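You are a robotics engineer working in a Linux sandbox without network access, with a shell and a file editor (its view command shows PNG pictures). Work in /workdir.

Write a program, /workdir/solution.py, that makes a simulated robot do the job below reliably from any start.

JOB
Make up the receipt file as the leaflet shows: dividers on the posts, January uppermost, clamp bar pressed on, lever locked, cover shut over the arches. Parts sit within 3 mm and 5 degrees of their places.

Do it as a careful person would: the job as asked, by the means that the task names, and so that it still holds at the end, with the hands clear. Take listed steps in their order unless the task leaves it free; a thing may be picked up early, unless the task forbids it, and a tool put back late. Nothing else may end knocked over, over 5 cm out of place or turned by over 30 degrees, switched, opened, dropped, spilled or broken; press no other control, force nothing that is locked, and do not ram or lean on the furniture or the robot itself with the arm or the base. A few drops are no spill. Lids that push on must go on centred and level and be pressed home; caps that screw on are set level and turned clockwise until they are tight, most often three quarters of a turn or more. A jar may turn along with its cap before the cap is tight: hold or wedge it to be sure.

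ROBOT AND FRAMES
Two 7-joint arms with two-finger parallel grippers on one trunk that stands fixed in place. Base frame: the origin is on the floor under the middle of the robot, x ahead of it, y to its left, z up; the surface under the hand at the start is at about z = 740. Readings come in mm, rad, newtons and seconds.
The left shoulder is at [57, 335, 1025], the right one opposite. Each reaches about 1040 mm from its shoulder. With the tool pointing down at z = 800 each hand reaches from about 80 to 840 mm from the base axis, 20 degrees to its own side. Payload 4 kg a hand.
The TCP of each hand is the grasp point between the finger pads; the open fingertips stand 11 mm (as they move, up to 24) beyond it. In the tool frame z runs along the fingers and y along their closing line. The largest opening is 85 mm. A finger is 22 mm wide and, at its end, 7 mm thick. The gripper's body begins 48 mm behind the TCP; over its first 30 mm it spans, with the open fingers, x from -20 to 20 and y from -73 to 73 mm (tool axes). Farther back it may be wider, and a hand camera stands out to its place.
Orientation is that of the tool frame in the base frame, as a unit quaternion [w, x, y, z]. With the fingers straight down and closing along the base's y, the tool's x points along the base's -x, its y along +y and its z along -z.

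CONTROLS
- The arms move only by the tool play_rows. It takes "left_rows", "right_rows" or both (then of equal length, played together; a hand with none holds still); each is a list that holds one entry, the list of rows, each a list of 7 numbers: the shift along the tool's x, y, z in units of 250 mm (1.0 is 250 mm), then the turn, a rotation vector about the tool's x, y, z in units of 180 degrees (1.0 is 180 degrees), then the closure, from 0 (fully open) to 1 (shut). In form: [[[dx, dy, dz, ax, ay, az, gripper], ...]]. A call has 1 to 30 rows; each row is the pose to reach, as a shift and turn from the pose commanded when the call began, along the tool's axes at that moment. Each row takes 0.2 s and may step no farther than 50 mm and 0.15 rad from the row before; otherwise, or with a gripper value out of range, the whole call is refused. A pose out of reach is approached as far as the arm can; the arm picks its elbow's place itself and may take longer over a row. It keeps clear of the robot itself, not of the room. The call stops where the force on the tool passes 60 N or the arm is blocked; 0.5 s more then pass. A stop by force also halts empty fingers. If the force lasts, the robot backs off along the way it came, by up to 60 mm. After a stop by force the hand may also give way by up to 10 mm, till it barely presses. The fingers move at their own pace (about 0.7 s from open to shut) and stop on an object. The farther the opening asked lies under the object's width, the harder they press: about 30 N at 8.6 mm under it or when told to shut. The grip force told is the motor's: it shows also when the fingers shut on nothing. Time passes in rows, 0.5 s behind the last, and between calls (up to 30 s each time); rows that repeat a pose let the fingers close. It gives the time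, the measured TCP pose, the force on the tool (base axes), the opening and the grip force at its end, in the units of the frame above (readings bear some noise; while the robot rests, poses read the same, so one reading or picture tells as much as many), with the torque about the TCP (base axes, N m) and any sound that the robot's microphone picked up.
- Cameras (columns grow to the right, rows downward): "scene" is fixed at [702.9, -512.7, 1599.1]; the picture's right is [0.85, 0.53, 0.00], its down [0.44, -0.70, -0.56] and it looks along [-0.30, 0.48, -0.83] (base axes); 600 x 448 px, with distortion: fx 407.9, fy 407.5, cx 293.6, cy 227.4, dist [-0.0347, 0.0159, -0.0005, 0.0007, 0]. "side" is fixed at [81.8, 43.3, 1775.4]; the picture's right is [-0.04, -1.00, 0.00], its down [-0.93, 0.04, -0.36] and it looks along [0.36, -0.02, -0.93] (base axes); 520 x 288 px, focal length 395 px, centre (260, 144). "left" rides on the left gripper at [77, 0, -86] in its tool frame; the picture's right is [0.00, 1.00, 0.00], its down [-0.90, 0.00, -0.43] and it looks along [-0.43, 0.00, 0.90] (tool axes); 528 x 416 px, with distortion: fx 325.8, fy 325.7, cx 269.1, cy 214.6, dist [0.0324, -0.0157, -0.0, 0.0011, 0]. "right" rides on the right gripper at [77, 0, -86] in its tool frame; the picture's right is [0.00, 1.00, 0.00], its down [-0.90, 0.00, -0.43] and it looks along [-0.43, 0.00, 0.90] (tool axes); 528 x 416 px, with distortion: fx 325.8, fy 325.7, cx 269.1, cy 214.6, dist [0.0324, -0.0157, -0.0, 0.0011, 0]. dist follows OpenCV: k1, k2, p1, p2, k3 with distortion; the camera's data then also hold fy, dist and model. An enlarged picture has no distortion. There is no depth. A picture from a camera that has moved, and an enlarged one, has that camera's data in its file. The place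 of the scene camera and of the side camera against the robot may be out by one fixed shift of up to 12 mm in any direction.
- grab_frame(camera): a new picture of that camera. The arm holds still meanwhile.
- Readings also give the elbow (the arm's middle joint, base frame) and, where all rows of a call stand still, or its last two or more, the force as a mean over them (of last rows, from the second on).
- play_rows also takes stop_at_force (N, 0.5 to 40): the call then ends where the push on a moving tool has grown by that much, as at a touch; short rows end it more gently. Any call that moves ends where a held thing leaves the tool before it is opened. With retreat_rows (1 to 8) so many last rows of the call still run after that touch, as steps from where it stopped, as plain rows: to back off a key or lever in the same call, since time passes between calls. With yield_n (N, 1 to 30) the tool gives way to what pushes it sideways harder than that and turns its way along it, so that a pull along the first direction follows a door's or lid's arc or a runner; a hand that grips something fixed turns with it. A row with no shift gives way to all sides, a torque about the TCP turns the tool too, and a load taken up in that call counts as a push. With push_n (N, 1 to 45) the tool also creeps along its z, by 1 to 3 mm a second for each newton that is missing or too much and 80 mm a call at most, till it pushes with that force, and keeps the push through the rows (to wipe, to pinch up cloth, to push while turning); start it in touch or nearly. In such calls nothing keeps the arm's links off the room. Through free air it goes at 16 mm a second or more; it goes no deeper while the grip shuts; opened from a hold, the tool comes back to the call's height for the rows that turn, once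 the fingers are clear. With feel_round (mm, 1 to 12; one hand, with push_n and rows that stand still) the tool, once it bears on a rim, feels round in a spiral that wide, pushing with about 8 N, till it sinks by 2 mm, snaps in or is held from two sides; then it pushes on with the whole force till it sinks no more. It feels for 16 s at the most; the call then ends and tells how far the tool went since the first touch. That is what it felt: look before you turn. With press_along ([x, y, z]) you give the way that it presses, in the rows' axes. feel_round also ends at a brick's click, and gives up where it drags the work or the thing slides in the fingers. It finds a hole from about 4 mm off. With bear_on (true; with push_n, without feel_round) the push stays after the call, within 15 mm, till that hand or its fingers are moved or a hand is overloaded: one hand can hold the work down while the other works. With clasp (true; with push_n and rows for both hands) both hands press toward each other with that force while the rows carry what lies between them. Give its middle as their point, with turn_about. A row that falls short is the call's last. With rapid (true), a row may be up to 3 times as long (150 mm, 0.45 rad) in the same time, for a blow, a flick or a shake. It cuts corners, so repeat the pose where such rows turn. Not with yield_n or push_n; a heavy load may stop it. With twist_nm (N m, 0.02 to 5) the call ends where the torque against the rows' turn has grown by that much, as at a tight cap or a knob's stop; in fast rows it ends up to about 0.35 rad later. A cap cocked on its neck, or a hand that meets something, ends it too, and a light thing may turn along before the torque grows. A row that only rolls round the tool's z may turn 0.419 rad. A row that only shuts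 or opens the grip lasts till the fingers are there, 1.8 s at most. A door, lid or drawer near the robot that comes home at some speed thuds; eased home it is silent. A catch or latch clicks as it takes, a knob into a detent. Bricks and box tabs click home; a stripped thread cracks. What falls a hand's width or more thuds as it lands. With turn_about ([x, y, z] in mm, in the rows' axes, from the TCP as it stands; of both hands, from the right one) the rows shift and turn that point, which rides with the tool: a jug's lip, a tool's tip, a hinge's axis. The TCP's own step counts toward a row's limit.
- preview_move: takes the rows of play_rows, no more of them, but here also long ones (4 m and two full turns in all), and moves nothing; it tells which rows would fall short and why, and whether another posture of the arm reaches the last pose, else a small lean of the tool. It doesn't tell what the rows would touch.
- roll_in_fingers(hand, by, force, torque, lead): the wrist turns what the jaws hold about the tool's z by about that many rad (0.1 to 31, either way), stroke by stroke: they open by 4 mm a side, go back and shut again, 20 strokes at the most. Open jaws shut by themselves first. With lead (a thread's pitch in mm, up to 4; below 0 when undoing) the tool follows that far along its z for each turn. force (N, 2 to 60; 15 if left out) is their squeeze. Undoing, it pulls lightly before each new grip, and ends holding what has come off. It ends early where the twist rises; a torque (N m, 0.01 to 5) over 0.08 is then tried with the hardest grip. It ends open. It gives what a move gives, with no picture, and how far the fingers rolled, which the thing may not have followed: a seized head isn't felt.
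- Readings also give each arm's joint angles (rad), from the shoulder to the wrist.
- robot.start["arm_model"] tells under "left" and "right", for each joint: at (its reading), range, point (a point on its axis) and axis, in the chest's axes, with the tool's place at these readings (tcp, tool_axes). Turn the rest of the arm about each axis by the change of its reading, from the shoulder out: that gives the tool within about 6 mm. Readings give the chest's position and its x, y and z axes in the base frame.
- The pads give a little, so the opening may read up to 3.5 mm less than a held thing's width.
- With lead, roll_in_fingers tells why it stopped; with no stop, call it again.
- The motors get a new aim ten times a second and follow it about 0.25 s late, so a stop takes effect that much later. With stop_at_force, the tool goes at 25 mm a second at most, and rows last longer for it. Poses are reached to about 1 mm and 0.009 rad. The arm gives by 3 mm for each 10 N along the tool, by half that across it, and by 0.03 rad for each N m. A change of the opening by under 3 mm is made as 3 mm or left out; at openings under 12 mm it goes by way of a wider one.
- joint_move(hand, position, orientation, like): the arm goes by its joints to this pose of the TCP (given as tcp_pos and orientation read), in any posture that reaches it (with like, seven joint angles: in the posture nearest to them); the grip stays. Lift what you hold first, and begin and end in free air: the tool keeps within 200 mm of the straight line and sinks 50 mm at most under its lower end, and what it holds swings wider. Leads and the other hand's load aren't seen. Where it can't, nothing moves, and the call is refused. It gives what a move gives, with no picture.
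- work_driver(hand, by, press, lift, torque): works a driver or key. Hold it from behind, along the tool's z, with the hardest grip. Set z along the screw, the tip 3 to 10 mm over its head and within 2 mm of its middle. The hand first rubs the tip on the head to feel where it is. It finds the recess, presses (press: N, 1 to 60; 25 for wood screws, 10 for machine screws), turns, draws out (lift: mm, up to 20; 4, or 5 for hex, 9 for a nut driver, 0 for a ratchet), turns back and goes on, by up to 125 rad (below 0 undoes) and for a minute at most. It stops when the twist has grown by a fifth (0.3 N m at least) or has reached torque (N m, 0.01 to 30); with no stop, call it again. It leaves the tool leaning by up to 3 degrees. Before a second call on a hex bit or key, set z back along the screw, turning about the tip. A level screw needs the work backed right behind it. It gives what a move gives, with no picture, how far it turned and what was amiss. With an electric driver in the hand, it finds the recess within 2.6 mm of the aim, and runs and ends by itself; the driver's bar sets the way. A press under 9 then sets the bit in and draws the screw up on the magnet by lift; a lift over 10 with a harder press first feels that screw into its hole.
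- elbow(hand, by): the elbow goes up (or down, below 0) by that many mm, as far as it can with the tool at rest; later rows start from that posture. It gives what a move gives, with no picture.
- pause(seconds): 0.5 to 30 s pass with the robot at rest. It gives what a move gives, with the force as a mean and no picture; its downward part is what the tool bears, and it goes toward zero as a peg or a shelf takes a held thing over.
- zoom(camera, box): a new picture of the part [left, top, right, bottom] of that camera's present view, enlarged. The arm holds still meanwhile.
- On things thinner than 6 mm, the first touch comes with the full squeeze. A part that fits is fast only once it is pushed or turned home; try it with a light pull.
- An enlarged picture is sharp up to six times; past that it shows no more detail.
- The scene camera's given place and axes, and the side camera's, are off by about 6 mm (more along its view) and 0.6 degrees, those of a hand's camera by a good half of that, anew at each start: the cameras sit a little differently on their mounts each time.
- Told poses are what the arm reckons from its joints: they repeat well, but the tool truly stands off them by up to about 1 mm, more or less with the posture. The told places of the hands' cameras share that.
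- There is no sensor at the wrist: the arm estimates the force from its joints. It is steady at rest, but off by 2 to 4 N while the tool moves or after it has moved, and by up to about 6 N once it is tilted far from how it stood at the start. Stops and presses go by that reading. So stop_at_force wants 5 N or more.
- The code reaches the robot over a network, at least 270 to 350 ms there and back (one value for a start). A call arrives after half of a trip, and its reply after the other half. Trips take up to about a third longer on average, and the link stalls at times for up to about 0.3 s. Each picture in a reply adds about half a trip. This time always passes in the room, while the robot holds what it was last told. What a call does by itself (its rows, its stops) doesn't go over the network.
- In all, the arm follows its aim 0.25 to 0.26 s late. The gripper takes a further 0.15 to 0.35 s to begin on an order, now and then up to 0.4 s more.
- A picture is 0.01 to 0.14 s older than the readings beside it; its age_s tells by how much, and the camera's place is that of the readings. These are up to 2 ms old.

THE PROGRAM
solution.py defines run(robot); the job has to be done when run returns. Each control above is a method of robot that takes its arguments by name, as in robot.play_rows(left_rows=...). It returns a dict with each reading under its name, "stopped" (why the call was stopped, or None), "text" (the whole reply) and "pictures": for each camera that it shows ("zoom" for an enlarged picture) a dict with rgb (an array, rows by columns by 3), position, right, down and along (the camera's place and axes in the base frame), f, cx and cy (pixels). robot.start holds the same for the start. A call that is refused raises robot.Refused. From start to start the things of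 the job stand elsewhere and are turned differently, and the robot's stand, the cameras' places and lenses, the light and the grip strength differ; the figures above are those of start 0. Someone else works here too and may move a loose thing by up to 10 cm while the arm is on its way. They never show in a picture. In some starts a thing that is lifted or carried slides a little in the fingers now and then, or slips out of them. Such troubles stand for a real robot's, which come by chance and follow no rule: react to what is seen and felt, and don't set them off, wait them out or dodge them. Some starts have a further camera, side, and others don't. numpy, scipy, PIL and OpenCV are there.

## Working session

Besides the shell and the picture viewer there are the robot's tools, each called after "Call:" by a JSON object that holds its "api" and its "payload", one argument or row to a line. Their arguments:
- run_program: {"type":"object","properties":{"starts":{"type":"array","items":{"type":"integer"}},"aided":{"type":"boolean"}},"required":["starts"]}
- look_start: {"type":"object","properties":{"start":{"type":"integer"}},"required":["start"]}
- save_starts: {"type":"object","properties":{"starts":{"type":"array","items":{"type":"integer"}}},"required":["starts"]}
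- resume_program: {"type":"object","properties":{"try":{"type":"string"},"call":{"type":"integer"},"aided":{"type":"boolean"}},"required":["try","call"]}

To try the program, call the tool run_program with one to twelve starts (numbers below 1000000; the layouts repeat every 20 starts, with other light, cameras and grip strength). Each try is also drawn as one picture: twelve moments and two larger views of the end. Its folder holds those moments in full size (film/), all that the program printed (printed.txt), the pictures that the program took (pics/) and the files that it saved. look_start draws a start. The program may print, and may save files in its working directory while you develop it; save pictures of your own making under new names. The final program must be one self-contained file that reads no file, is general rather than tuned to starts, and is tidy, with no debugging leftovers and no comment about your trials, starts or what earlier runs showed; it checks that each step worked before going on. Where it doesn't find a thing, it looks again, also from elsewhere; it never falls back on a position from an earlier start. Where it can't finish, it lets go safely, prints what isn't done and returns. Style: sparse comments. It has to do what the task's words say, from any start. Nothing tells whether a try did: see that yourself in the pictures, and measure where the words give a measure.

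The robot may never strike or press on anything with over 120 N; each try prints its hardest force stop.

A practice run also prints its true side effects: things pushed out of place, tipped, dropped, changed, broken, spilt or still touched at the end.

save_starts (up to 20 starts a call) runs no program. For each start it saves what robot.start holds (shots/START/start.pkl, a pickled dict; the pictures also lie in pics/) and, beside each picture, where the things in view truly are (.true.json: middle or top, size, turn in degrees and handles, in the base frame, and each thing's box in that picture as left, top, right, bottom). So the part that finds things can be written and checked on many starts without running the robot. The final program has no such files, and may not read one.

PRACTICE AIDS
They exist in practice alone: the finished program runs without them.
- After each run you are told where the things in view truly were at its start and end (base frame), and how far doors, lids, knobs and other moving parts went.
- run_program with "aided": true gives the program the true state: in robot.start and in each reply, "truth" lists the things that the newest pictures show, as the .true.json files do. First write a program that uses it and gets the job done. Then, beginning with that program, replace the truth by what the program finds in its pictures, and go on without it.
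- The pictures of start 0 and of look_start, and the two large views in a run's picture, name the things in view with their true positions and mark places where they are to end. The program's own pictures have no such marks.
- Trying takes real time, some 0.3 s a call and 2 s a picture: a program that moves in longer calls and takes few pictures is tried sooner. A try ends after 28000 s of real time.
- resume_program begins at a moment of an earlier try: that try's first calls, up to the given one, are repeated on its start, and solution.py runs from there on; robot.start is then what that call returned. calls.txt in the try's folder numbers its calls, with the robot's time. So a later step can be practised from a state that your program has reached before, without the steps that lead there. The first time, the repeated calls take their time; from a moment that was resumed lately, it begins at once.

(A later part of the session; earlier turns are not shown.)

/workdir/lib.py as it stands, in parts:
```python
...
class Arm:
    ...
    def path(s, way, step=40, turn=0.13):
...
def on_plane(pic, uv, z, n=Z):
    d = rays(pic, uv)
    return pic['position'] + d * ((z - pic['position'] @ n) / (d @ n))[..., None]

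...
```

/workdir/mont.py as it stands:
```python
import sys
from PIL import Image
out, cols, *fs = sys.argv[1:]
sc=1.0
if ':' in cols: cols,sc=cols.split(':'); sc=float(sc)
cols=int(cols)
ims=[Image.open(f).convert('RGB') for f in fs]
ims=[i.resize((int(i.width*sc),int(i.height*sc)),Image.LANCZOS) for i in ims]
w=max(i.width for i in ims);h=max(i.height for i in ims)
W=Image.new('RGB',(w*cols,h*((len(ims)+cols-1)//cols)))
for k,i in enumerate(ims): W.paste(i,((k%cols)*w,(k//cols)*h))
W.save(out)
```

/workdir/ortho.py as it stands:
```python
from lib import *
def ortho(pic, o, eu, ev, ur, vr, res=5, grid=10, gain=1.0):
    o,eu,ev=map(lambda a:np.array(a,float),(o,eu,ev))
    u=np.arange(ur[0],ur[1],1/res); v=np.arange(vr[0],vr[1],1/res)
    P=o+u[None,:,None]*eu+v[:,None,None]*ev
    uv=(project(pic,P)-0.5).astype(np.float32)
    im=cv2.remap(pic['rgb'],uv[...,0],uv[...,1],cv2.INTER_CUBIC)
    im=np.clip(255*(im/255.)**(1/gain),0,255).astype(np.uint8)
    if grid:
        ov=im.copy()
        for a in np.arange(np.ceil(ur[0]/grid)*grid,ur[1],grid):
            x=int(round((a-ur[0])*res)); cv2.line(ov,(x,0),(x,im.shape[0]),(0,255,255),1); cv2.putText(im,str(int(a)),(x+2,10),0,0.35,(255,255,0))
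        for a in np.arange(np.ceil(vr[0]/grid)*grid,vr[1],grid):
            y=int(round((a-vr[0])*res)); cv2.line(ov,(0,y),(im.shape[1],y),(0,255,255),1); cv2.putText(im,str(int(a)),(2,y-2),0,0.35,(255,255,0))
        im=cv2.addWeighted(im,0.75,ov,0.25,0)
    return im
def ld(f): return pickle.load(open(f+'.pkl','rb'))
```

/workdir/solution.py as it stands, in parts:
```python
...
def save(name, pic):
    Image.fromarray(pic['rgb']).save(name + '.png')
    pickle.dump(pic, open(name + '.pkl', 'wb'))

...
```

View /workdir/tmp/a.png

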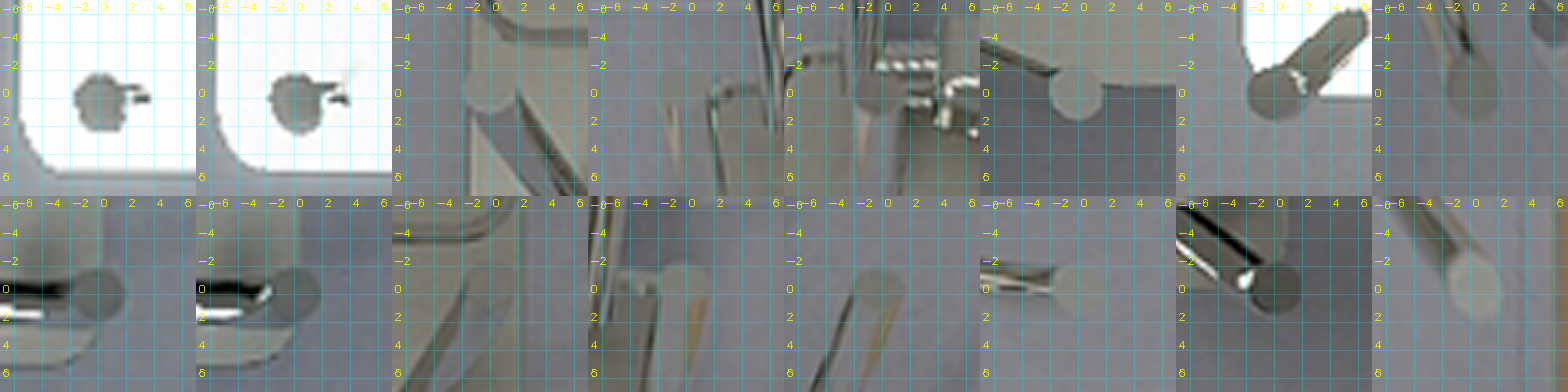

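```bash
cd /workdir
mkdir -p src; cat > src/a_base.py <<'EOF'
"""Make up the receipt file: dividers on the posts, clamp bar, lever, cover.

Lengths are in mm. The file's frame has its origin between the posts on the inside of the back board,
x across the file (away from the robot), y toward the front board and z up.
"""
import cv2
import numpy as np
from scipy.ndimage import gaussian_filter1d
from scipy.optimize import least_squares
from scipy.spatial.transform import Rotation

X, Y, Z = np.eye(3)
CAMERA_AT, CAMERA_TILT = np.array([77.0, 0.0, -86.0]), 25.5
FULL_OPENING, FINGERTIP = 85.0, 23.0

FILE_Z = 750.0
FILE_HALF, FILE_ENDS, HINGES = 92.4, (-226.2, 408.2), (56.0, 127.0)
BOARD = (-102.0, 268.0, -248.0, 432.0)
POST_X, POST_TOP = 40.0, 48.6
SHEET_HALF, SHEET_MARGIN, SHEET_LENGTH = 74.0, 11.0, 210.0

# June first, so that January lies uppermost; hues in degrees
DIVIDERS = {"purple": 272, "blue": 210, "green": 128, "pink": 338, "orange": 24, "yellow": 50}

LEFT_POSTURE = (-0.33, 0.7, -1.2, 1.8, 0.6, 0.9, 0.4)
RIGHT_POSTURE = (-0.15, 1.0, -1.1, 1.6, 0.5, 0.7, 0.8)


class Failed(Exception):
    pass


# ---------------------------------------------------------------- geometry

def unit(v):
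    v = np.asarray(v, float)
    return v / np.linalg.norm(v, axis=-1, keepdims=True)


def turn(axis, degrees):
    return Rotation.from_rotvec(unit(axis) * np.radians(degrees)).as_matrix()


def rotvec(R):
    return Rotation.from_matrix(R).as_rotvec()


class Pose:
    def __init__(self, p=(0, 0, 0), R=np.eye(3)):
        self.p, self.R = np.array(p, float), np.array(R, float)

    def __matmul__(self, other):
        if isinstance(other, Pose):
            return Pose(self @ other.p, self.R @ other.R)
        return np.asarray(other, float) @ self.R.T + self.p

    def __add__(self, shift):
        return Pose(self.p + shift, self.R)

    def inv(self):
        return Pose(-self.R.T @ self.p, self.R.T)

    def ahead(self, distance):
        return self + distance * self.R[:, 2]

    def yaw(self):
        return np.degrees(np.arctan2(self.R[1, 0], self.R[0, 0]))


def tool_axes(along, camera_side):
    z = unit(along)
    x = unit(camera_side - z * (z @ camera_side))
    return np.column_stack([x, np.cross(z, x), z])


def view_pose(eye, along, camera_side):
    """The tool pose that puts the hand's camera at eye, looking along the given direction."""
    R = tool_axes(along, np.asarray(camera_side, float)) @ turn(Y, CAMERA_TILT)
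    return Pose(eye - R @ CAMERA_AT, R)


# ---------------------------------------------------------------- arms

class Kinematics:
    def __init__(self, start, side):
        model = start["arm_model"][side]
        chest = Pose(start["chest position"], np.transpose(start["chest axes"]))
        self.zero, self.limits = np.array(model["at"]), np.array(model["range"])
        self.points, self.axes = chest @ model["point"], unit(model["axis"]) @ chest.R.T
        self.tool = chest @ Pose(model["tcp"], Rotation.from_matrix(np.transpose(model["tool_axes"])).as_matrix())

    def forward(self, q):
        link, points, axes = Pose(), [], []
        turns = Rotation.from_rotvec(self.axes * (q - self.zero)[:, None]).as_matrix()
        for point, axis, R in zip(self.points, self.axes, turns):
            points.append(link @ point)
            axes.append(link.R @ axis)
            link = link @ Pose(point - R @ point, R)
        return link @ self.tool, np.array(points), np.array(axes)

    def solve(self, goal, seed):
        """Joint angles for a pose, near the seed and away from the joints' ends."""
        seed = np.array(seed, float)
        low, high = self.limits.T
        q = seed.copy()
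        for step in range(45):
            tool, points, axes = self.forward(q)
            error = np.r_[(goal.p - tool.p) / 300, rotvec(goal.R @ tool.R.T)]
            J = np.r_[np.cross(axes, tool.p - points).T / 300, axes.T]
            inverse = J.T @ np.linalg.inv(J @ J.T + 1e-3 * np.eye(6))
            change = inverse @ error
            if step < 30:
                wish = 0.3 * (np.exp((low - q) / 0.3) - np.exp((q - high) / 0.3)) + 0.05 * (seed - q)
                change += (np.eye(7) - inverse @ J) @ wish
            q = np.clip(q + change / max(1, np.abs(change).max() / 0.4), low + 0.03, high - 0.03)
        return q


class Hand:
    """One arm with its gripper and camera; `aim` is the commanded pose and `pose` the measured one."""

    def __init__(self, robot, side):
        self.robot, self.side = robot, side
        self.kinematics = Kinematics(robot.start, side)
        self.mount_error = np.zeros(6)
        self.read(robot.start)
        self.aim, self.opening = self.pose, FULL_OPENING

    def read(self, reply):
        w, x, y, z = reply[self.side + "_orientation"]
        self.pose = Pose(reply[self.side + "_tcp_pos"], Rotation.from_quat([x, y, z, w]).as_matrix())
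        self.force = np.array(reply[self.side + "_force"])
        self.width = reply[self.side + "_width"]
        self.joints = np.array(reply[self.side + "_joint angles"])
        self.reply = reply

    def play(self, poses, **options):
        """Runs through the poses, one a row; tells whether the call was stopped."""
        for first in range(0, len(poses), 30):
            part = poses[first:first + 30]
            steps = [self.aim.inv() @ pose for pose in part]
            closure = 1 - self.opening / FULL_OPENING
            rows = [[*map(float, s.p / 250), *map(float, rotvec(s.R) / np.pi), closure] for s in steps]
            self.read(self.robot.play_rows(**{self.side + "_rows": [rows]}, **options))
            self.aim = part[-1]
            off = self.aim.inv() @ self.pose
            fell_short = np.linalg.norm(off.p) > 4 + 0.5 * np.linalg.norm(self.force) or np.linalg.norm(rotvec(off.R)) > 0.06
            if self.reply["stopped"] or fell_short:
                self.aim = self.pose
                return True
        return False

    def move(self, *goals, step=40.0, step_turn=0.13, **options):
        poses, last = [], self.aim
        for goal in goals:
            swing = rotvec(last.R.T @ goal.R)
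            n = int(max(np.linalg.norm(goal.p - last.p) / step, np.linalg.norm(swing) / step_turn)) + 1
            poses += [Pose(last.p + (goal.p - last.p) * k, last.R @ Rotation.from_rotvec(swing * k).as_matrix())
                      for k in np.arange(1, n + 1) / n]
            last = goal
        return self.play(poses + [last], **options)

    def settle(self, goal, points=((0, 0, 0),), within=0.5, tries=4):
        """Corrects the pose until the given points of the tool's frame are measured at their goal."""
        for _ in range(tries):
            if np.linalg.norm(self.pose @ points - goal @ points, axis=1).max() < within:
                break
            self.aim = self.pose
            self.move(goal, step=15)

    def jump(self, goal, posture):
        x, y, z, w = Rotation.from_matrix(goal.R).as_quat().tolist()
        like = self.kinematics.solve(goal, posture).tolist()
        self.read(self.robot.joint_move(hand=self.side, position=goal.p.tolist(), orientation=[w, x, y, z], like=like))
        self.aim = self.pose if self.reply["stopped"] else goal

    def grip(self, opening):
        self.opening = float(opening)
        self.play([self.aim] * 3)

    def look(self):
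        return View(self.robot.grab_frame(camera=self.side)["pictures"][self.side], self)

    def zoom(self, view, point, times):
        """An enlarged picture around a point; the hand stands as it did for the given view."""
        size = np.array(view.rgb.shape[1::-1])
        half = size / times / 2
        middle = np.clip(view.project(point), half, size - half)
        box = np.r_[middle - half, middle + half].round().astype(int).tolist()
        return View(self.robot.zoom(camera=self.side, box=box)["pictures"]["zoom"], self)


# ---------------------------------------------------------------- pictures

class View:
    """A picture from a hand's camera, with the camera's place corrected by the hand's mount error."""

    def __init__(self, picture, hand):
        self.rgb, self.hand = np.asarray(picture["rgb"], np.float32), hand
        self.told = Pose(picture["position"], np.column_stack([picture[k] for k in ("right", "down", "along")]))
        self.focal = np.array([picture["f"], picture.get("fy", picture["f"])])
        self.centre = np.array([picture["cx"], picture["cy"]])
        self.distortion = np.array(picture.get("dist", np.zeros(5)), float)

    @property
    def camera(self):
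        error = self.hand.mount_error
        return self.told @ Pose(error[:3], Rotation.from_rotvec(np.radians(error[3:])).as_matrix())

    def project(self, points):
        local = self.camera.inv() @ points
        depth = np.maximum(local[..., 2], 1e-3)
        x, y = np.clip(local[..., 0] / depth, -1.2, 1.2), np.clip(local[..., 1] / depth, -1.2, 1.2)
        k1, k2, p1, p2, k3 = self.distortion
        r2 = x * x + y * y
        radial = 1 + r2 * (k1 + r2 * (k2 + r2 * k3))
        u = x * radial + 2 * p1 * x * y + p2 * (r2 + 2 * x * x)
        v = y * radial + 2 * p2 * x * y + p1 * (r2 + 2 * y * y)
        return np.stack([u, v], -1) * self.focal + self.centre

    def sample(self, points):
        """Colours seen at the points; NaN outside the picture."""
        at = (self.project(points) - 0.5).astype(np.float32).reshape(len(points), -1, 2)
        colours = cv2.remap(self.rgb, at[..., 0], at[..., 1], cv2.INTER_LINEAR, borderValue=(np.nan,) * 3)
        return colours.reshape(np.shape(points))

    def sight(self, points):
        """Directions toward the points in the camera's own axes, which no later correction changes."""
        return unit(self.camera.inv() @ points)

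    def hit(self, sights, plane):
        """Where lines of sight meet the plane z = 0 of a frame, in that frame."""
        camera = plane.inv() @ self.camera
        rays = sights @ camera.R.T
        return camera.p - rays * (camera.p[2] / rays[..., 2:])

    def pixel(self, point):
        return np.linalg.norm(point - self.camera.p) / self.focal[0]


def chroma(colours):
    return colours / (colours.sum(-1, keepdims=True) + 10)


def warmth(colours):
    c = chroma(colours)
    return c[..., 0] - c[..., 2]


def grid(frame, xs, ys):
    return frame @ np.stack(np.broadcast_arrays(xs[None, :], ys[:, None], 0.0), -1)


def profiles(view, frame, points, normal, reach):
    """Colours along the normal through each point of a frame's plane, in steps of half a pixel."""
    step = view.pixel(frame @ points.mean(0)) / 2
    t = np.arange(-reach - 9 * step, reach + 9 * step, step)
    sideways = np.linspace(-1.5, 1.5, 5)[:, None] * np.cross(Z, normal)
    return t, view.sample(frame @ (points[:, None, None] + t[:, None, None] * normal + sideways)).mean(2)


def peaks(t, strength, choice=None):
    """Index and refined place of the highest value in each row, away from the row's ends."""
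    strength = np.nan_to_num(strength)
    rows = np.arange(len(strength))
    k = np.nan_to_num(strength if choice is None else choice)[:, 8:-8].argmax(1) + 8
    before, at, after = (strength[rows, k + d] for d in (-1, 0, 1))
    shift = np.clip(0.5 * (before - after) / np.minimum(before - 2 * at + after, -1e-9), -1.5, 1.5)
    return rows, k, t[k] + shift * (t[1] - t[0])


class Edge:
    """Points seen on a straight edge that lies at a known offset along a normal in some frame."""

    def __init__(self, view, frame, points, normal, found, good):
        self.view, self.normal, self.offset = view, normal, points[0] @ normal
        self.sights = view.sight(frame @ (points + found[:, None] * normal))[good]

    def misses(self, frame):
        return self.view.hit(self.sights, frame) @ self.normal - self.offset


def line(a, b, spacing):
    a, b = np.array([*a, 0.0]), np.array([*b, 0.0])
    return np.linspace(a, b, int(np.linalg.norm(b - a) / spacing) + 1)


def moved(frame, change):
    return Pose(frame.p + change[:3], turn(Z, change[3]) @ frame.R)
EOF
cat > src/b_see.py <<'EOF'


def spot_file(views):
    """Rough place of the file: the best match of its outline on the wooden board in a plan view."""
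    cell = 4.0
    xs, ys = np.arange(120, 880, cell), np.arange(-640, 640, cell)
    seen = np.array([warmth(view.sample(grid(Pose([0, 0, FILE_Z]), xs, ys))) for view in views])
    wood = np.nan_to_num(np.clip((seen - 0.09) / 0.06, -1, 1)).sum(0) / np.maximum(np.isfinite(seen).sum(0), 1)
    best = (-np.inf, None)
    us, vs = np.arange(-170, 340, cell), np.arange(-300, 490, cell)
    for yaw in np.arange(-10, 10.1, 2):
        x, y, _ = np.moveaxis(grid(Pose(R=turn(Z, -yaw)), us, vs), -1, 0)

        def within(x0, x1, y0, y1, margin=0):
            return (x > x0 - margin) & (x < x1 + margin) & (y > y0 - margin) & (y < y1 + margin)

        pattern = 2.0 * within(*BOARD) - within(*BOARD, margin=25)
        pattern[within(-FILE_HALF, FILE_HALF, *FILE_ENDS)] = -1
        pattern[within(110, 400, -20, 500)] = 0
        score = cv2.matchTemplate(wood.astype(np.float32), pattern.astype(np.float32), cv2.TM_CCORR) / np.abs(pattern).sum()
        row, column = np.unravel_index(score.argmax(), score.shape)
        if score[row, column] > best[0]:
            best = score[row, column], Pose([xs[column] - us[0], ys[row] - vs[0], FILE_Z], turn(Z, yaw))
    return best[1] if best[0] > 0.3 else None


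def file_edges(view, frame, reach):
    """The cover's outline against the wood, where the view has the cover's side of it."""
    (y0, y1), half = FILE_ENDS, FILE_HALF
    edges = []
    for points, normal in ((line((-half, y0 + 8), (-half, y1 - 8), 5), -X), (line((half, y0 + 8), (half, y1 - 8), 5), X),
                           (line((8 - half, y0), (half - 8, y0), 4), -Y), (line((8 - half, y1), (half - 8, y1), 4), Y)):
        points = points[np.isfinite(view.sample(frame @ points)[:, 0])]
        if len(points) < 6 or (frame.inv() @ view.camera.p - points[0]) @ normal > 0:
            continue
        t, colours = profiles(view, frame, points, normal, reach)
        warm = warmth(colours)
        rows, k, found = peaks(t, gaussian_filter1d(warm, 2, axis=1, order=1))
        inner, outer = warm[rows, k - 7], warm[rows, k + 7]
        good = (outer - inner > 0.12) & (outer - inner < 0.42) & (np.abs(inner + 0.05) < 0.13) & (colours[rows, k - 7].sum(1) > 90)
        if good.sum() >= 6:
            edges.append(Edge(view, frame, points, normal, found, good))
    return edges


def hinge_edges(view, frame):
    """The cover's two folds, which show as dark lines."""
    edges = []
    for y in HINGES:
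        points = line((6 - FILE_HALF, y), (FILE_HALF - 6, y), 3)
        points = points[np.isfinite(view.sample(frame @ points)[:, 0])]
        if len(points) < 15:
            continue
        t, colours = profiles(view, frame, points, Y, 3.0)
        light = np.log(colours.sum(-1) + 10)
        rows, k, found = peaks(t, gaussian_filter1d(light, 0.9 / (t[1] - t[0]), axis=1, order=2, mode="nearest"))
        good = np.abs(found - np.median(found)) < 0.6
        if good.mean() > 0.4:
            edges.append(Edge(view, frame, points, Y, found, good))
    return edges


def fit_frame(frame, edges, spread):
    """Shifts and turns a frame onto edges; spread is how far it may be out in x, y, z and yaw."""
    def misses(change):
        return np.concatenate([edge.misses(moved(frame, change)) for edge in edges] + [change / spread])

    return moved(frame, least_squares(misses, np.zeros(4), loss="cauchy", f_scale=0.4).x)


def calibrate(frame, views, hands):
    """Fits the file's place together with the mount errors of the hands' cameras."""
    spread = np.tile([2.5, 2.5, 2.5, 0.3, 0.3, 0.3], len(hands))

    def misses(values):
        for hand, error in zip(hands, values[4:].reshape(-1, 6)):
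            hand.mount_error = error
        trial = moved(frame, values)
        return np.concatenate([edge.misses(trial) for edge in edges] + [values[4:] / spread, [(trial.p[2] - FILE_Z) / 2]])

    for reach in (9.0, 4.0, 2.0):
        edges = [edge for view in views for edge in file_edges(view, frame, reach)]
        if len(edges) < 6:
            return None
        guess = np.r_[np.zeros(4), np.ravel([hand.mount_error for hand in hands])]
        values = least_squares(misses, guess, loss="soft_l1", f_scale=0.1 * reach, x_scale="jac").x
        left_over = np.median(np.abs(misses(values)))
        frame = moved(frame, values)
    return frame if left_over < 0.5 else None


def hue_match(colours, name):
    """True where a colour is that of the named divider."""
    h, s, v = np.moveaxis(cv2.cvtColor(np.nan_to_num(colours).reshape(1, -1, 3) / 255, cv2.COLOR_RGB2HSV)[0], -1, 0)
    off = np.abs((h[:, None] - np.array(list(DIVIDERS.values())) + 180) % 360 - 180)
    least = 0.66 if name in ("orange", "yellow") else 0.3
    match = (off.argmin(1) == list(DIVIDERS).index(name)) & (off.min(1) < 28) & (s > least) & (v > 0.1)
    return match.reshape(colours.shape[:-1])


def fit_sheet(view, frame, name, reach=9.0):
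    """The pose of a divider (origin between its holes, on its face) from its punched end."""
    inside = view.sample(grid(frame, np.linspace(-55, 55, 20), np.linspace(-30, -10, 6)))
    own = hue_match(inside, name)
    if own.mean() < 0.5:
        return None
    colour = np.median(chroma(inside[own]), axis=0)
    half, margin = SHEET_HALF, SHEET_MARGIN
    for reach in (reach, 2.0):
        edges = []
        for points, normal in ((line((4 - half, margin), (half - 4, margin), 2.5), Y),
                               (line((-half, -50), (-half, margin - 4), 2.5), -X), (line((half, -50), (half, margin - 4), 2.5), X)):
            t, colours = profiles(view, frame, points, normal, reach)
            unlike = np.linalg.norm(chroma(colours) - colour, axis=-1)
            rise = gaussian_filter1d(unlike, 2, axis=1, order=1)
            rows, k, found = peaks(t, rise, rise * (np.roll(unlike, 6, axis=1) < 0.05))
            good = (unlike[rows, k - 7] < 0.05) & (unlike[rows, k + 7] - unlike[rows, k - 7] > 0.05)
            if good.sum() < 6:
                return None
            edges.append(Edge(view, frame, points, normal, found, good))
        frame = fit_frame(frame, edges, np.array([50, 50, 10, 20]))
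    return frame if all(np.median(np.abs(edge.misses(frame))) < 0.5 for edge in edges) else None
EOF
cat > dev.py <<'EOF'


import pickle, os, time
from PIL import Image
def fmt(P): return f"{P.p.round(2)} rv {np.degrees(rotvec(P.R)).round(2)}"
def info(h, tag=''):
    print(tag, h.side[0], 't', h.reply.get('clock'), 'aim', h.aim.p.round(1), 'd', (h.pose.p - h.aim.p).round(1), np.degrees(rotvec(h.pose.R @ h.aim.R.T)).round(2), 'F', h.force, 'M', h.reply[h.side + '_moment'], 'w', h.width, (h.reply['stopped'] or '')[:60], *[l for l in h.reply['text'].split('\n') if 'sound' in l or 'heard' in l])
def keep(name, view):
    Image.fromarray(view.rgb.astype(np.uint8)).save(name + '.png')
    d = dict(view.__dict__); d['rgb'] = view.rgb.astype(np.uint8); d['hand'] = (view.hand.side, view.hand.mount_error); d['told'] = (view.told.p, view.told.R)
    pickle.dump(d, open(name + '.pkl', 'wb')); return view
def truth(robot, *names, cam='side'):
    r = robot.grab_frame(camera=cam)
    for t in r.get('truth', []):
        if any(n in t['name'] for n in names): print('   truth', {k: v for k, v in t.items() if k in ('name', 'centre', 'yaw', 'tilt', 'now', 'foot_top_z')})
EOF
cat > build.sh <<'EOF'
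#!/bin/bash
cat src/*.py ${1:+dev.py} "$@" > solution.py
EOF
chmod +x build.sh
cat > off.py <<'EOF'
import glob, pickle
for _f in sorted(glob.glob('/workdir/src/*.py')): exec(compile(open(_f).read(), _f, 'exec'))
exec(open('/workdir/dev.py').read())
class FakeHand:
    def __init__(s, side, e=None): s.side = side; s.mount_error = np.zeros(6) if e is None else e
def load(name, hand=None):
    d = pickle.load(open(name + '.pkl', 'rb'))
    if 'told' not in d: return View(d, hand)
    v = View.__new__(View); v.__dict__.update(d); v.rgb = v.rgb.astype(np.float32); v.told = Pose(*d['told']); v.hand = hand or FakeHand(*d['hand']); return v
def plan(view, frame, xr, yr, res=4, g=10, gain=1.3):
    im = np.nan_to_num(view.sample(grid(frame, np.arange(*xr, 1 / res), np.arange(yr[1], yr[0], -1 / res))))
    im = (255 * (im / 255) ** (1 / gain)).astype(np.uint8).copy()
    if g:
        ov = im.copy()
        for a in np.arange(np.ceil(xr[0] / g) * g, xr[1], g):
            x = int(round((a - xr[0]) * res)); cv2.line(ov, (x, 0), (x, im.shape[0]), (0, 255, 255), 1); cv2.putText(im, str(int(a)), (x + 2, 10), 0, 0.35, (255, 255, 0))
        for a in np.arange(np.ceil(yr[0] / g) * g, yr[1], g):
            y = int(round((yr[1] - a) * res)); cv2.line(ov, (0, y), (im.shape[1], y), (0, 255, 255), 1); cv2.putText(im, str(int(a)), (2, y - 2), 0, 0.35, (255, 255, 0))
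        im = cv2.addWeighted(im, 0.8, ov, 0.2, 0)
    return im
np.set_printoptions(suppress=True, linewidth=200)
EOF
cat > t1.py <<'EOF'
from off import *
import json
L,Rr=FakeHand('left'),FakeHand('right')
R='runs/007_start0/'
V=[load(R+n,L if n[0]=='l' or 'left' in n else Rr) for n in 'r_over l_over start_left start_right l_top'.split()]
t=time.time(); f=spot_file(V[:2]); print(fmt(f),time.time()-t)
t=time.time(); f=calibrate(f,V,[L,Rr]); print(fmt(f),L.mount_error.round(2),Rr.mount_error.round(2),time.time()-t)
for n in 'l_top l_topz0 obsz0 l_over r_top r_topz0'.split():
    v=load(R+n,L if n[0]!='r' else Rr)
    print(n,[(e.offset,len(e.sights),np.median(e.misses(f)).round(2)) for e in hinge_edges(v,f)+file_edges(v,f,2)])
s=fit_sheet(load(R+'obsz0',L),Pose([380,-57,812],turn(X,-15)),'purple'); print(fmt(s))
for s in range(20):
    d=pickle.load(open(f'shots/{s}/start.pkl','rb'))
    T={t['name']:t for fn in glob.glob(f'shots/{s}/pics/*.true.json') for t in json.load(open(fn))['things']}
    f=spot_file([View(d['pictures'][c],FakeHand(c)) for c in ('left','right')])
    print(s, None if f is None else ((f.p-T['receipt file']['centre']-[0,85,-24]).round(),f.yaw().round()),end='; ')
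EOF
python3 t1.py
```

```text
[382. -24. 750.] rv [0. 0. 0.] 0.04770684242248535
[382.59 -22.08 749.7 ] rv [ 0.    0.   -0.01] [ 1.1  -0.17  4.58  0.11  0.16  0.25] [ 3.07 -1.44 -2.3   0.06 -0.5   0.31] 0.19556760787963867
l_top [(np.float64(56.0), 24, np.float64(-1.12)), (np.float64(92.4), 73, np.float64(-0.04)), (np.float64(92.4), 72, np.float64(-0.03)), (np.float64(226.2), 43, np.float64(0.06))]
l_topz0 [(np.float64(56.0), 26, np.float64(0.37)), (np.float64(92.4), 40, np.float64(-0.25)), (np.float64(92.4), 40, np.float64(0.02))]
obsz0 [(np.float64(56.0), 30, np.float64(0.4)), (np.float64(92.4), 33, np.float64(-0.25)), (np.float64(92.4), 33, np.float64(0.01))]
l_over [(np.float64(56.0), 55, np.float64(-0.02)), (np.float64(127.0), 50, np.float64(-0.49)), (np.float64(92.4), 91, np.float64(0.02)), (np.float64(92.4), 91, np.float64(0.02)), (np.float64(408.2), 43, np.float64(0.02))]
r_top [(np.float64(56.0), 37, np.float64(0.73)), (np.float64(127.0), 53, np.float64(-0.09)), (np.float64(92.4), 75, np.float64(-0.15)), (np.float64(92.4), 75, np.float64(0.01)), (np.float64(226.2), 43, np.float64(-0.43))]
r_topz0 [(np.float64(56.0), 38, np.float64(0.68)), (np.float64(92.4), 34, np.float64(-0.19)), (np.float64(92.4), 33, np.float64(-0.08))]
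[382.89 -58.69 809.06] rv [-15.     0.03  -0.24]
0 (array([ 4., -2.,  0.]), np.float64(0.0)); 1 (array([4., 0., 0.]), np.float64(0.0)); 2 (array([2., 2., 0.]), np.float64(0.0)); 3 (array([4., 4., 0.]), np.float64(0.0)); 4 (array([6., 0., 0.]), np.float64(0.0)); 5 (array([ 0., -4.,  0.]), np.float64(0.0)); 6 (array([ 4., -2.,  0.]), np.float64(0.0)); 7 (array([-2.,  4.,  0.]), np.float64(0.0)); 8 (array([ 2., -2.,  0.]), np.float64(0.0)); 9 (array([4., 0., 0.]), np.float64(-2.0)); 10 (array([ 2., -4.,  0.]), np.float64(0.0)); 11 (array([8., 4., 0.]), np.float64(0.0)); 12 (array([ 4., -2.,  0.]), np.float64(0.0)); 13 (array([2., 6., 0.]), np.float64(0.0)); 14 (array([ 2., -4.,  0.]), np.float64(0.0)); 15 (array([ 0., -2.,  0.]), np.float64(0.0)); 16 (array([-2., -4.,  0.]), np.float64(0.0)); 17 (array([-2., -2.,  0.]), np.float64(0.0)); 18 (array([ 4., -4.,  0.]), np.float64(0.0)); 19 (array([6., 0., 0.]), np.float64(0.0)); 
```

```bash
cd /workdir; cat > d1.py <<'EOF'

def run(robot):
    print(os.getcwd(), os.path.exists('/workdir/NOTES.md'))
    L, R = Hand(robot, 'left'), Hand(robot, 'right')
    views = [keep('start_' + h.side, View(robot.start['pictures'][h.side], h)) for h in (L, R)]
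    F = spot_file(views)
    R.jump(F @ view_pose([40, -170, 420], -Z, Y), RIGHT_POSTURE); info(R); views.append(keep('r_over', R.look()))
    L.jump(F @ view_pose([20, 240, 420], -Z, -Y), LEFT_POSTURE); info(L); views.append(keep('l_over', L.look()))
    L.move(F @ view_pose([-20, -10, 400], -Z, -Y)); info(L); v = keep('l_top', L.look()); views.append(v)
    R.opening = 12
    R.move(F @ view_pose([186, 150, 380], [0, 0.35, -1], Y)); info(R); rv = keep('r_rack', R.look()); views.append(rv)
    F = calibrate(F, views, [L, R]); print(fmt(F), L.mount_error.round(2), R.mount_error.round(2))
    keep('r_rackz', R.zoom(rv, F @ [186, 230, 146], 1.8))
    keep('l_topz', L.zoom(v, F @ [0, 10, 0], 2.5))
    a = np.radians(30)
    G = F @ Pose([131 + 22 - 2, 252 - 99 + 8, 147], tool_axes([0, np.cos(a), -np.sin(a)], Z))
    sheet = F @ Pose([131 + 22 - 2, 252 + 111 - 11, 72], turn(Y, -90))
    R.move(G.ahead(-45) + 30 * Z, G.ahead(-45)); R.settle(G.ahead(-45), within=0.8); info(R)
    R.move(G, step=12, stop_at_force=6); info(R)
    R.grip(0); info(R, 'shut')
    hold = R.pose.inv() @ sheet
    R.move(G + 40 * Z, step=15); info(R)
    stage = F @ Pose([0, -35, POST_TOP + 12], turn(X, -15)) @ hold.inv()
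    R.move(G + [0, -100, 60], G + [0, -390, 60], stage + 50 * Z, stage); info(R)
    truth(robot, 'divider')
    z = keep('stage', L.zoom(v, F @ [0, -25, POST_TOP], 3))
    S = fit_sheet(z, R.pose @ hold, 'purple'); print('pred', fmt(F.inv() @ R.pose @ hold), 'seen', fmt(F.inv() @ S))
    hold = R.pose.inv() @ S
    holes = hold @ [[-40, 0, 0], [40, 0, 0]]
    def at(x, y, z): return F @ Pose([x, y, POST_TOP + z], turn(X, -15)) @ hold.inv()
    def show(tag):
        z = keep(tag, L.zoom(v, F @ [0, -15, POST_TOP], 3))
        S = fit_sheet(z, R.pose @ hold, 'purple')
        print(tag, 'kin', (F.inv() @ R.pose @ holes - [[-40, 0, POST_TOP], [40, 0, POST_TOP]]).round(2).ravel(), 'seen', None if S is None else (F.inv() @ S @ [[-40, 0, 0], [40, 0, 0]] - [[-40, 0, POST_TOP], [40, 0, POST_TOP]]).round(2).ravel(), R.force)
    R.move(at(0, -3, 6), step=15)
    for i, (x, y) in enumerate([(0, 0), (0, -1), (0, -2), (0, -3), (1, 0), (2, 0), (3, 0), (-2, 0), (0, 1)]):
        R.move(at(x, y, 5), step=15); R.settle(at(x, y, 5), holes); show(f'h{i}')
        R.move(at(x, y, -5), step=3); show(f'd{i}')
        R.move(R.aim + 10 * Z, step=5)
    truth(robot, 'divider', 'board')
EOF
./build.sh d1.py
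```

```text
(no output)
```

Call:
{"api": "run_program", "payload": {
  "starts": [0],
  "aided": true
}}

```text
start 0: the program ran to its end; ended at 130 s after 96 calls; force stops 0; side effects: rf june is still touched; picture: runs/008_start0/film.png
truly, at the start (base frame, mm): purple divider middle [535.0, 230.0, 822.0], turned -90.0 degrees; blue divider middle [601.0, 140.0, 822.0], turned -90.0 degrees; green divider middle [557.0, 200.0, 822.0], turned -90.0 degrees; pink divider middle [623.0, 110.0, 822.0], turned -90.0 degrees; orange divider middle [513.0, 260.0, 822.0], turned -90.0 degrees; yellow divider middle [579.0, 170.0, 822.0], turned -90.0 degrees; clamp bar middle [513.0, -116.0, 756.0], turned 168.0 degrees; receipt file lever middle [383.0, -6.0, 812.0], turned to 68.0 degrees (shut 0.0, open 68.0); receipt file front board middle [382.0, 248.0, 749.0], turned to -0.0 degrees (shut 101.0, open 0.0); receipt file middle [382.0, -107.0, 774.0], turned -90.0 degrees; receipt file arches middle [382.0, 23.0, 787.0], turned to 24.0 degrees (shut 0.0, open 25.0); receipt file leaflet middle [787.0, -186.0, 873.0], turned -89.0 degrees; receipt file lower eyelet spring middle [380.0, 144.0, 750.0], slid to -0.0 (shut 0.0, open 2.0); filing board middle [465.0, 70.0, 758.0], turned -90.0 degrees; receipt file spine middle [386.0, 70.0, 749.0], turned to 0.0 degrees (shut 90.0, open 0.0)
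truly, at the end (base frame, mm): purple divider middle [381.0, -116.0, 829.0], turned -90.0 degrees; blue divider middle [601.0, 140.0, 822.0], turned -90.0 degrees; green divider middle [557.0, 200.0, 822.0], turned -90.0 degrees; pink divider middle [623.0, 110.0, 822.0], turned -90.0 degrees; orange divider middle [513.0, 260.0, 822.0], turned -90.0 degrees; yellow divider middle [579.0, 170.0, 822.0], turned -90.0 degrees; clamp bar middle [513.0, -116.0, 756.0], turned 168.0 degrees; receipt file middle [382.0, -107.0, 774.0], turned -90.0 degrees; receipt file lever middle [382.0, -6.0, 812.0], turned to 68.0 degrees (shut 0.0, open 68.0); receipt file arches middle [382.0, 23.0, 787.0], turned to 24.0 degrees (shut 0.0, open 25.0); receipt file spine middle [386.0, 69.0, 749.0], turned to 0.0 degrees (shut 90.0, open 0.0); filing board middle [465.0, 70.0, 758.0], turned -90.0 degrees; receipt file leaflet middle [787.0, -186.0, 873.0], turned -89.0 degrees; receipt file upper eyelet spring middle [384.0, 144.0, 750.0], slid to 0.0 (shut 0.0, open 2.0); receipt file front board middle [382.0, 247.0, 749.0], turned to -0.0 degrees (shut 101.0, open 0.0)
truly, parts that move: receipt file lever turns from 0 (shut) to 68 (open) degrees: 68 at the start, 68 to 68 on the way, 68 at the end; receipt file front board turns from 101 (shut) to 0 (open) degrees: -0 at the start, -0 to -0 on the way, -0 at the end; receipt file arches turns from 0 (shut) to 25 (open) degrees: 24 at the start, 24 to 24 on the way, 24 at the end; receipt file lower eyelet spring slides from 0 (shut) to 2 (open) mm: -0 at the start, -0 to -0 on the way, -0 at the end; receipt file spine turns from 90 (shut) to 0 (open) degrees: 0 at the start, 0 to 0 on the way, 0 at the end; receipt file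 upper eyelet spring slides from 0 (shut) to 2 (open) mm: 0 at the start, 0 to 0 on the way, 0 at the end
.69  0.96 -1.26 -5.04] seen [ 0.67 -0.85 -5.33  0.66 -1.29 -5.68] [ 0.4  2.8 -2.6]
h2 kin [ 0.16 -2.17  4.87  0.16 -2.07  4.7 ] seen [ 0.02 -2.6   4.49  0.02 -2.36  4.33] [ 0.2  3.3 -2. ]
d2 kin [-0.21 -1.98 -5.79 -0.21 -1.82 -5.52] seen [-0.48 -1.82 -5.49 -0.48 -1.76 -5.22] [ 0.   5.6 -2. ]
h3 kin [ 1.13 -2.72  5.83  1.13 -3.33  5.7 ] seen [ 0.89 -2.9   5.19  0.89 -3.36  5.06] [ 0.3  2.5 -1.8]
d3 kin [ 1.23 -2.82 -4.57  1.23 -3.43 -4.7 ] seen [ 0.8  -2.91 -5.07  0.79 -3.37 -5.2 ] [ 0.1  4.  -0.7]
h4 kin [ 0.62  0.19  5.95  0.62 -0.09  5.58] seen [ 0.57 -0.02  5.3   0.57 -0.23  4.93] [ 1.8  2.7 -1.9]
d4 kin [ 0.48 -0.39 -2.51  0.48 -0.37 -3.15] seen [ 0.42  0.06 -2.05  0.41 -0.04 -2.68] [ 2.5 -0.3  0.6]
h5 kin [ 1.28 -0.25  5.83  1.28  0.18  5.61] seen [ 1.34 -0.34  5.22  1.34  0.09  5.01] [-0.2  3.2 -2.1]
d5 kin [ 1.56 -0.81 -3.59  1.56 -0.39 -3.86] seen [ 1.17 -0.57 -3.33  1.17 -0.13 -3.6 ] [ 1.5  1.8 -1.1]
h6 kin [ 2.68 -0.13  5.39  2.68  0.23  5.77] seen [ 2.33 -0.42  5.11  2.33  0.07  5.49] [ 0.9  2.3 -3.1]
d6 kin [ 2.01 -1.06 -4.33  2.01 -0.58 -4.11] seen [ 1.65 -0.79 -4.08  1.65 -0.18 -3.86] [ 1.7  0.8 -1.6]
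h7 kin [-2.25 -0.36  4.93 -2.25 -0.24  5.18] seen [-2.31 -0.51  4.32 -2.31 -0.33  4.57] [ 0.9  3.1 -3.2]
d7 kin [-1.09  0.05 -3.51 -1.09  0.02 -3.44] seen [-1.4   0.04 -3.25 -1.4  -0.03 -3.19] [ 1.8  1.2 -0.4]
h8 kin [0.21 1.29 5.61 0.21 1.14 5.39] seen [0.28 1.   4.79 0.28 0.94 4.58] [ 1.3  1.9 -3.7]
d8 kin [-0.71  0.33 -5.36 -0.71  0.41 -5.74] seen [-0.58  0.55 -5.66 -0.58  0.56 -6.04] [ 0.9  0.9 -1.2]
   truth {'name': 'purple divider', 'centre': [381.0, -116.0, 829.0], 'yaw': -90.0, 'tilt': 15, 'foot_top_z': [799.0, 858.0]}
   truth {'name': 'blue divider', 'centre': [601.0, 140.0, 822.0], 'yaw': -90.0, 'tilt': 91, 'foot_top_z': [748.0, 896.0]}
   truth {'name': 'green divider', 'centre': [557.0, 200.0, 822.0], 'yaw': -90.0, 'tilt': 91, 'foot_top_z': [748.0, 896.0]}
   truth {'name': 'pink divider', 'centre': [623.0, 110.0, 822.0], 'yaw': -90.0, 'tilt': 91, 'foot_top_z': [748.0, 896.0]}
   truth {'name': 'orange divider', 'centre': [513.0, 260.0, 822.0], 'yaw': -90.0, 'tilt': 91, 'foot_top_z': [748.0, 896.0]}
   truth {'name': 'yellow divider', 'centre': [579.0, 170.0, 822.0], 'yaw': -90.0, 'tilt': 91, 'foot_top_z': [748.0, 896.0]}
   truth {'name': 'filing board', 'centre': [465.0, 70.0, 758.0], 'yaw': -90.0, 'tilt': 0, 'foot_top_z': [740.0, 776.0]}
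   truth {'name': 'receipt file front board', 'centre': [382.0, 247.0, 749.0], 'now': -0.0}
```

```bash
cd /workdir; R=runs/008_start0; head -24 $R/printed.txt | grep -v truth; python3 mont.py tmp/a.png 3 $R/r_rack.png $R/r_rackz.png $R/l_topz.png $R/h0.png $R/d0.png $R/d3.png
```

```text
/workdir/runs/008_start0 True
 r t 5.5 aim [ 426.  -226.5 1059.2] d [ 0.2 -0.4 -0.3] [-0.   -0.02  0.08] F [ 0.3  1.4 -1.3] M [-0.06, 0.06, -0.06] w 85.2 
 l t 12.2 aim [ 406.   248.5 1059.2] d [-0.5 -0.3 -0. ] [ 0.1   0.04 -0.18] F [ 0.4  1.6 -1.6] M [-0.38, 0.23, -0.18] w 85.2 
 l t 15.2 aim [ 366.    -1.5 1039.2] d [-0.3 -0.3  0.2] [ 0.1   0.04 -0.18] F [-1.1  2.6 -0.9] M [-0.41, -0.1, 0.01] w 85.2 
 r t 18.8 aim [ 572.   131.9 1014.7] d [ 0.4  0.6 -0.3] [-0.15  0.22  0.09] F [ 1.9  0.8 -1.1] M [0.17, 0.29, 0.16] w 12.3 
[382.29 -21.88 750.45] rv [ 0.    0.   -0.05] [0.76 0.29 3.8  0.13 0.22 0.3 ] [ 3.58 -2.76 -2.85 -0.11 -0.63  0.34]
 r t 22.7 aim [533.4 100.  920. ] d [ 0.1 -0.1 -0.3] [-0.02  0.03  0.17] F [ 0.8  1.6 -1.4] M [0.19, 0.12, 0.13] w 12.3 
 r t 25.5 aim [533.4 139.  897.5] d [-0.1 -0.1 -0.7] [-0.09 -0.04  0.12] F [ 0.1  1.8 -1. ] M [0.09, 0.04, 0.07] w 12.3 
shut r t 27.3 aim [533.4 139.  897.5] d [ 0.4 -0.2 -0.5] [-0.09 -0.4   0.1 ] F [ 1.8  1.8 -1.4] M [0.16, -0.12, -0.06] w 1.2 
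 r t 28.9 aim [533.4 139.  937.5] d [ 0.2 -0.4  0.1] [-0.09 -0.04  0.12] F [-0.8  1.4 -3.7] M [0.4, -0.09, -0.06] w 1.2 
 r t 35.1 aim [ 456.6 -241.7  860.2] d [-0.3  0.5 -0.2] [-0.07 -0.24  0.2 ] F [ 0.3  2.7 -1.2] M [0.21, 0.05, 0.25] w 1.2 
pred [ -0.76 -34.81  59.88] rv [-15.07  -0.26   0.16] seen [ -0.92 -35.7   60.48] rv [-15.07  -0.29   0.32]
h0 kin [0.03 0.4  5.94 0.03 0.43 5.48] seen [-0.13  0.14  5.56 -0.13  0.32  5.09] [-0.3  2.9 -1. ]
d0 kin [ 0.13  0.1  -4.36  0.13  0.13 -4.82] seen [ 0.06 -0.11 -4.84  0.06  0.14 -5.31] [ 0.8  3.6 -0.1]
h1 kin [-0.65 -0.68  5.36 -0.65 -0.49  5.02] seen [-0.67 -0.79  4.86 -0.67 -0.54  4.51] [ 0.5  2.6 -2.1]
d1 kin [ 0.96 -0.61 -4.69  0.96 -1.26 -5.04] seen [ 0.67 -0.85 -5.33  0.66 -1.29 -5.68] [ 0.4  2.8 -2.6]
h2 kin [ 0.16 -2.17  4.87  0.16 -2.07  4.7 ] seen [ 0.02 -2.6   4.49  0.02 -2.36  4.33] [ 0.2  3.3 -2. ]
d2 kin [-0.21 -1.98 -5.79 -0.21 -1.82 -5.52] seen [-0.48 -1.82 -5.49 -0.48 -1.76 -5.22] [ 0.   5.6 -2. ]
```

View /workdir/tmp/a.png

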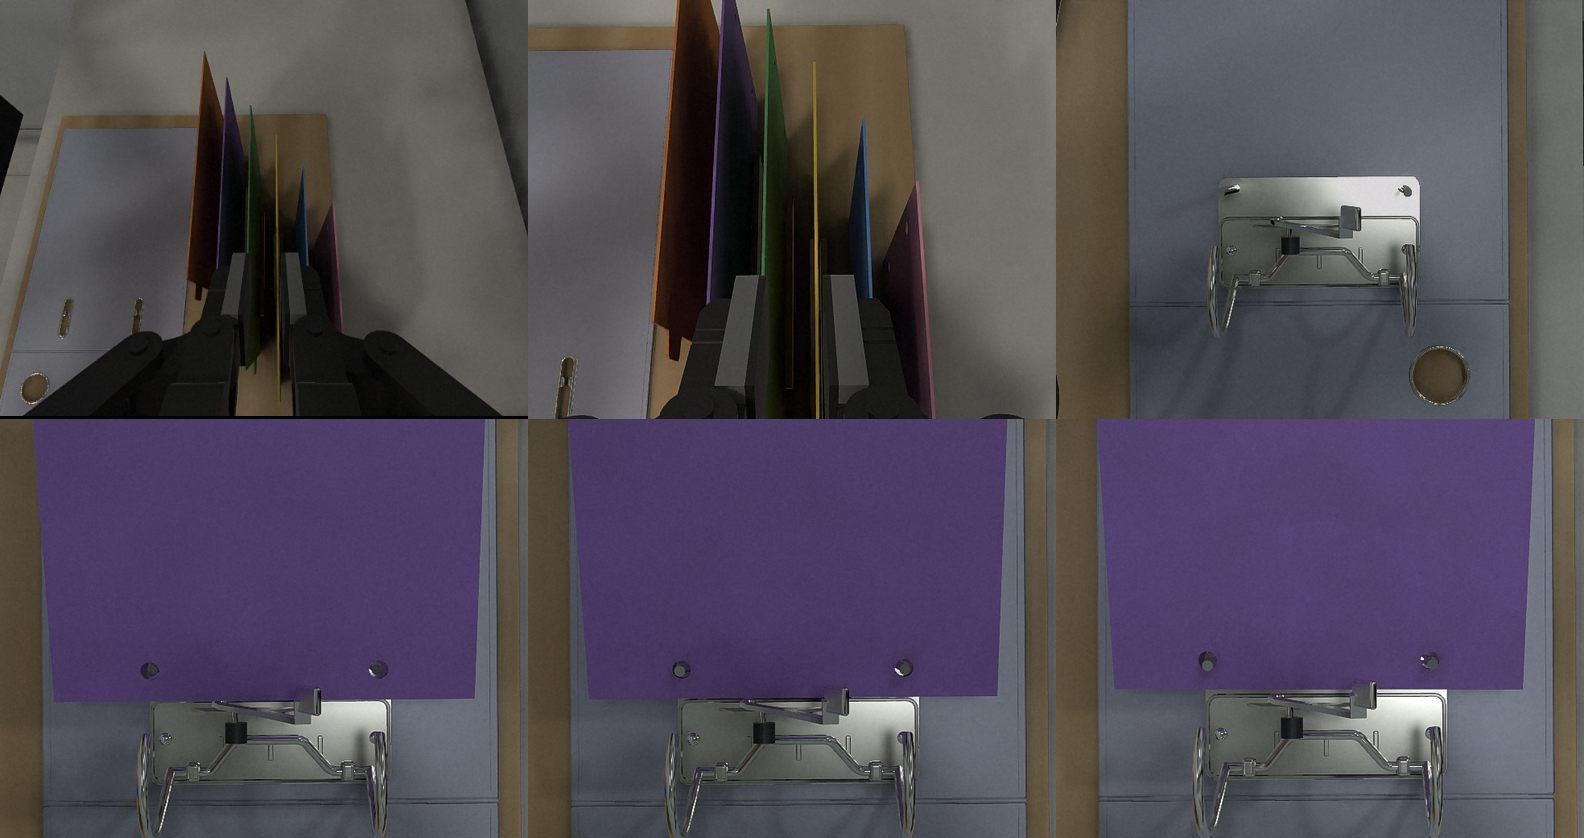

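```bash
cd /workdir
python3 - <<'EOF'
from ortho import *
p=ld('runs/007_start0/pre')
print(on_plane(p,np.array([[110,22],[460,22],[520,110],[20,170.]]),740).round())
p=ld('runs/007_start0/l_over')
print(on_plane(p,np.array([[392,200.]]),740).round())
EOF
python3 mont.py tmp/a.png 2 shots/0/pics/000_side.png shots/11/pics/000_side.png shots/9/pics/000_scene.png shots/5/pics/000_scene.png
cat > d2.py <<'EOF'

def run(robot):
    L, R = Hand(robot, 'left'), Hand(robot, 'right')
    F = Pose([382, -22, 750])
    R.jump(F @ view_pose([-10, 230, 130], [0, 1, -0.55], Z), RIGHT_POSTURE); info(R)
    def finger(tip, tilt):
        T = turn(X, -tilt) @ tool_axes(-Z, X)
        return F @ Pose(np.array(tip) - T @ [0, -42.6, 11], T)
    print(finger([0, 0, 0], 5).R)
    L.jump(finger([0, 415, 60], 5), (-0.9, 0.7, -1.2, 1.8, 0.6, 1.2, 0.0)); info(L); print(L.joints)
    L.move(finger([0, 415, 5], 5)); L.settle(finger([0, 415, 5], 5)); info(L)
    v = R.look(); keep('v', v)
    def pic(n): keep(n, R.zoom(v, F @ [0, 405, 12], 4))
    pic('a0')
    L.move(finger([0, 415, -6], 5), step=2, stop_at_force=5); info(L, 'touch'); print((F.inv() @ L.pose @ [0, -42.6, 11]).round(2)); pic('a1')
    z = (F.inv() @ L.pose @ [0, -42.6, 11])[2]
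    L.move(finger([0, 415, z + 0.5], 5)); info(L); print((F.inv() @ L.pose @ [0, -42.6, 11]).round(2))
    L.move(finger([0, 406.5, z + 0.5], 5), step=2); info(L, 'push'); print((F.inv() @ L.pose @ [0, -42.6, 11]).round(2)); pic('a2')
    truth(robot, 'board')
    for i, h in enumerate((3, 8, 20)):
        L.move(finger([0, 406 - h * h / 562 - 0.3 * i, z + h], 5), step=2); info(L, 'lift'); print((F.inv() @ L.pose @ [0, -42.6, 11]).round(2)); pic(f'a{3+i}')
        truth(robot, 'board')
EOF
./build.sh d2.py
```

```text
[[256. 675. 740.]
 [878. 680. 740.]
 [880. 436. 740.]
 [247. 324. 740.]]
[[255. 181. 740.]]
```

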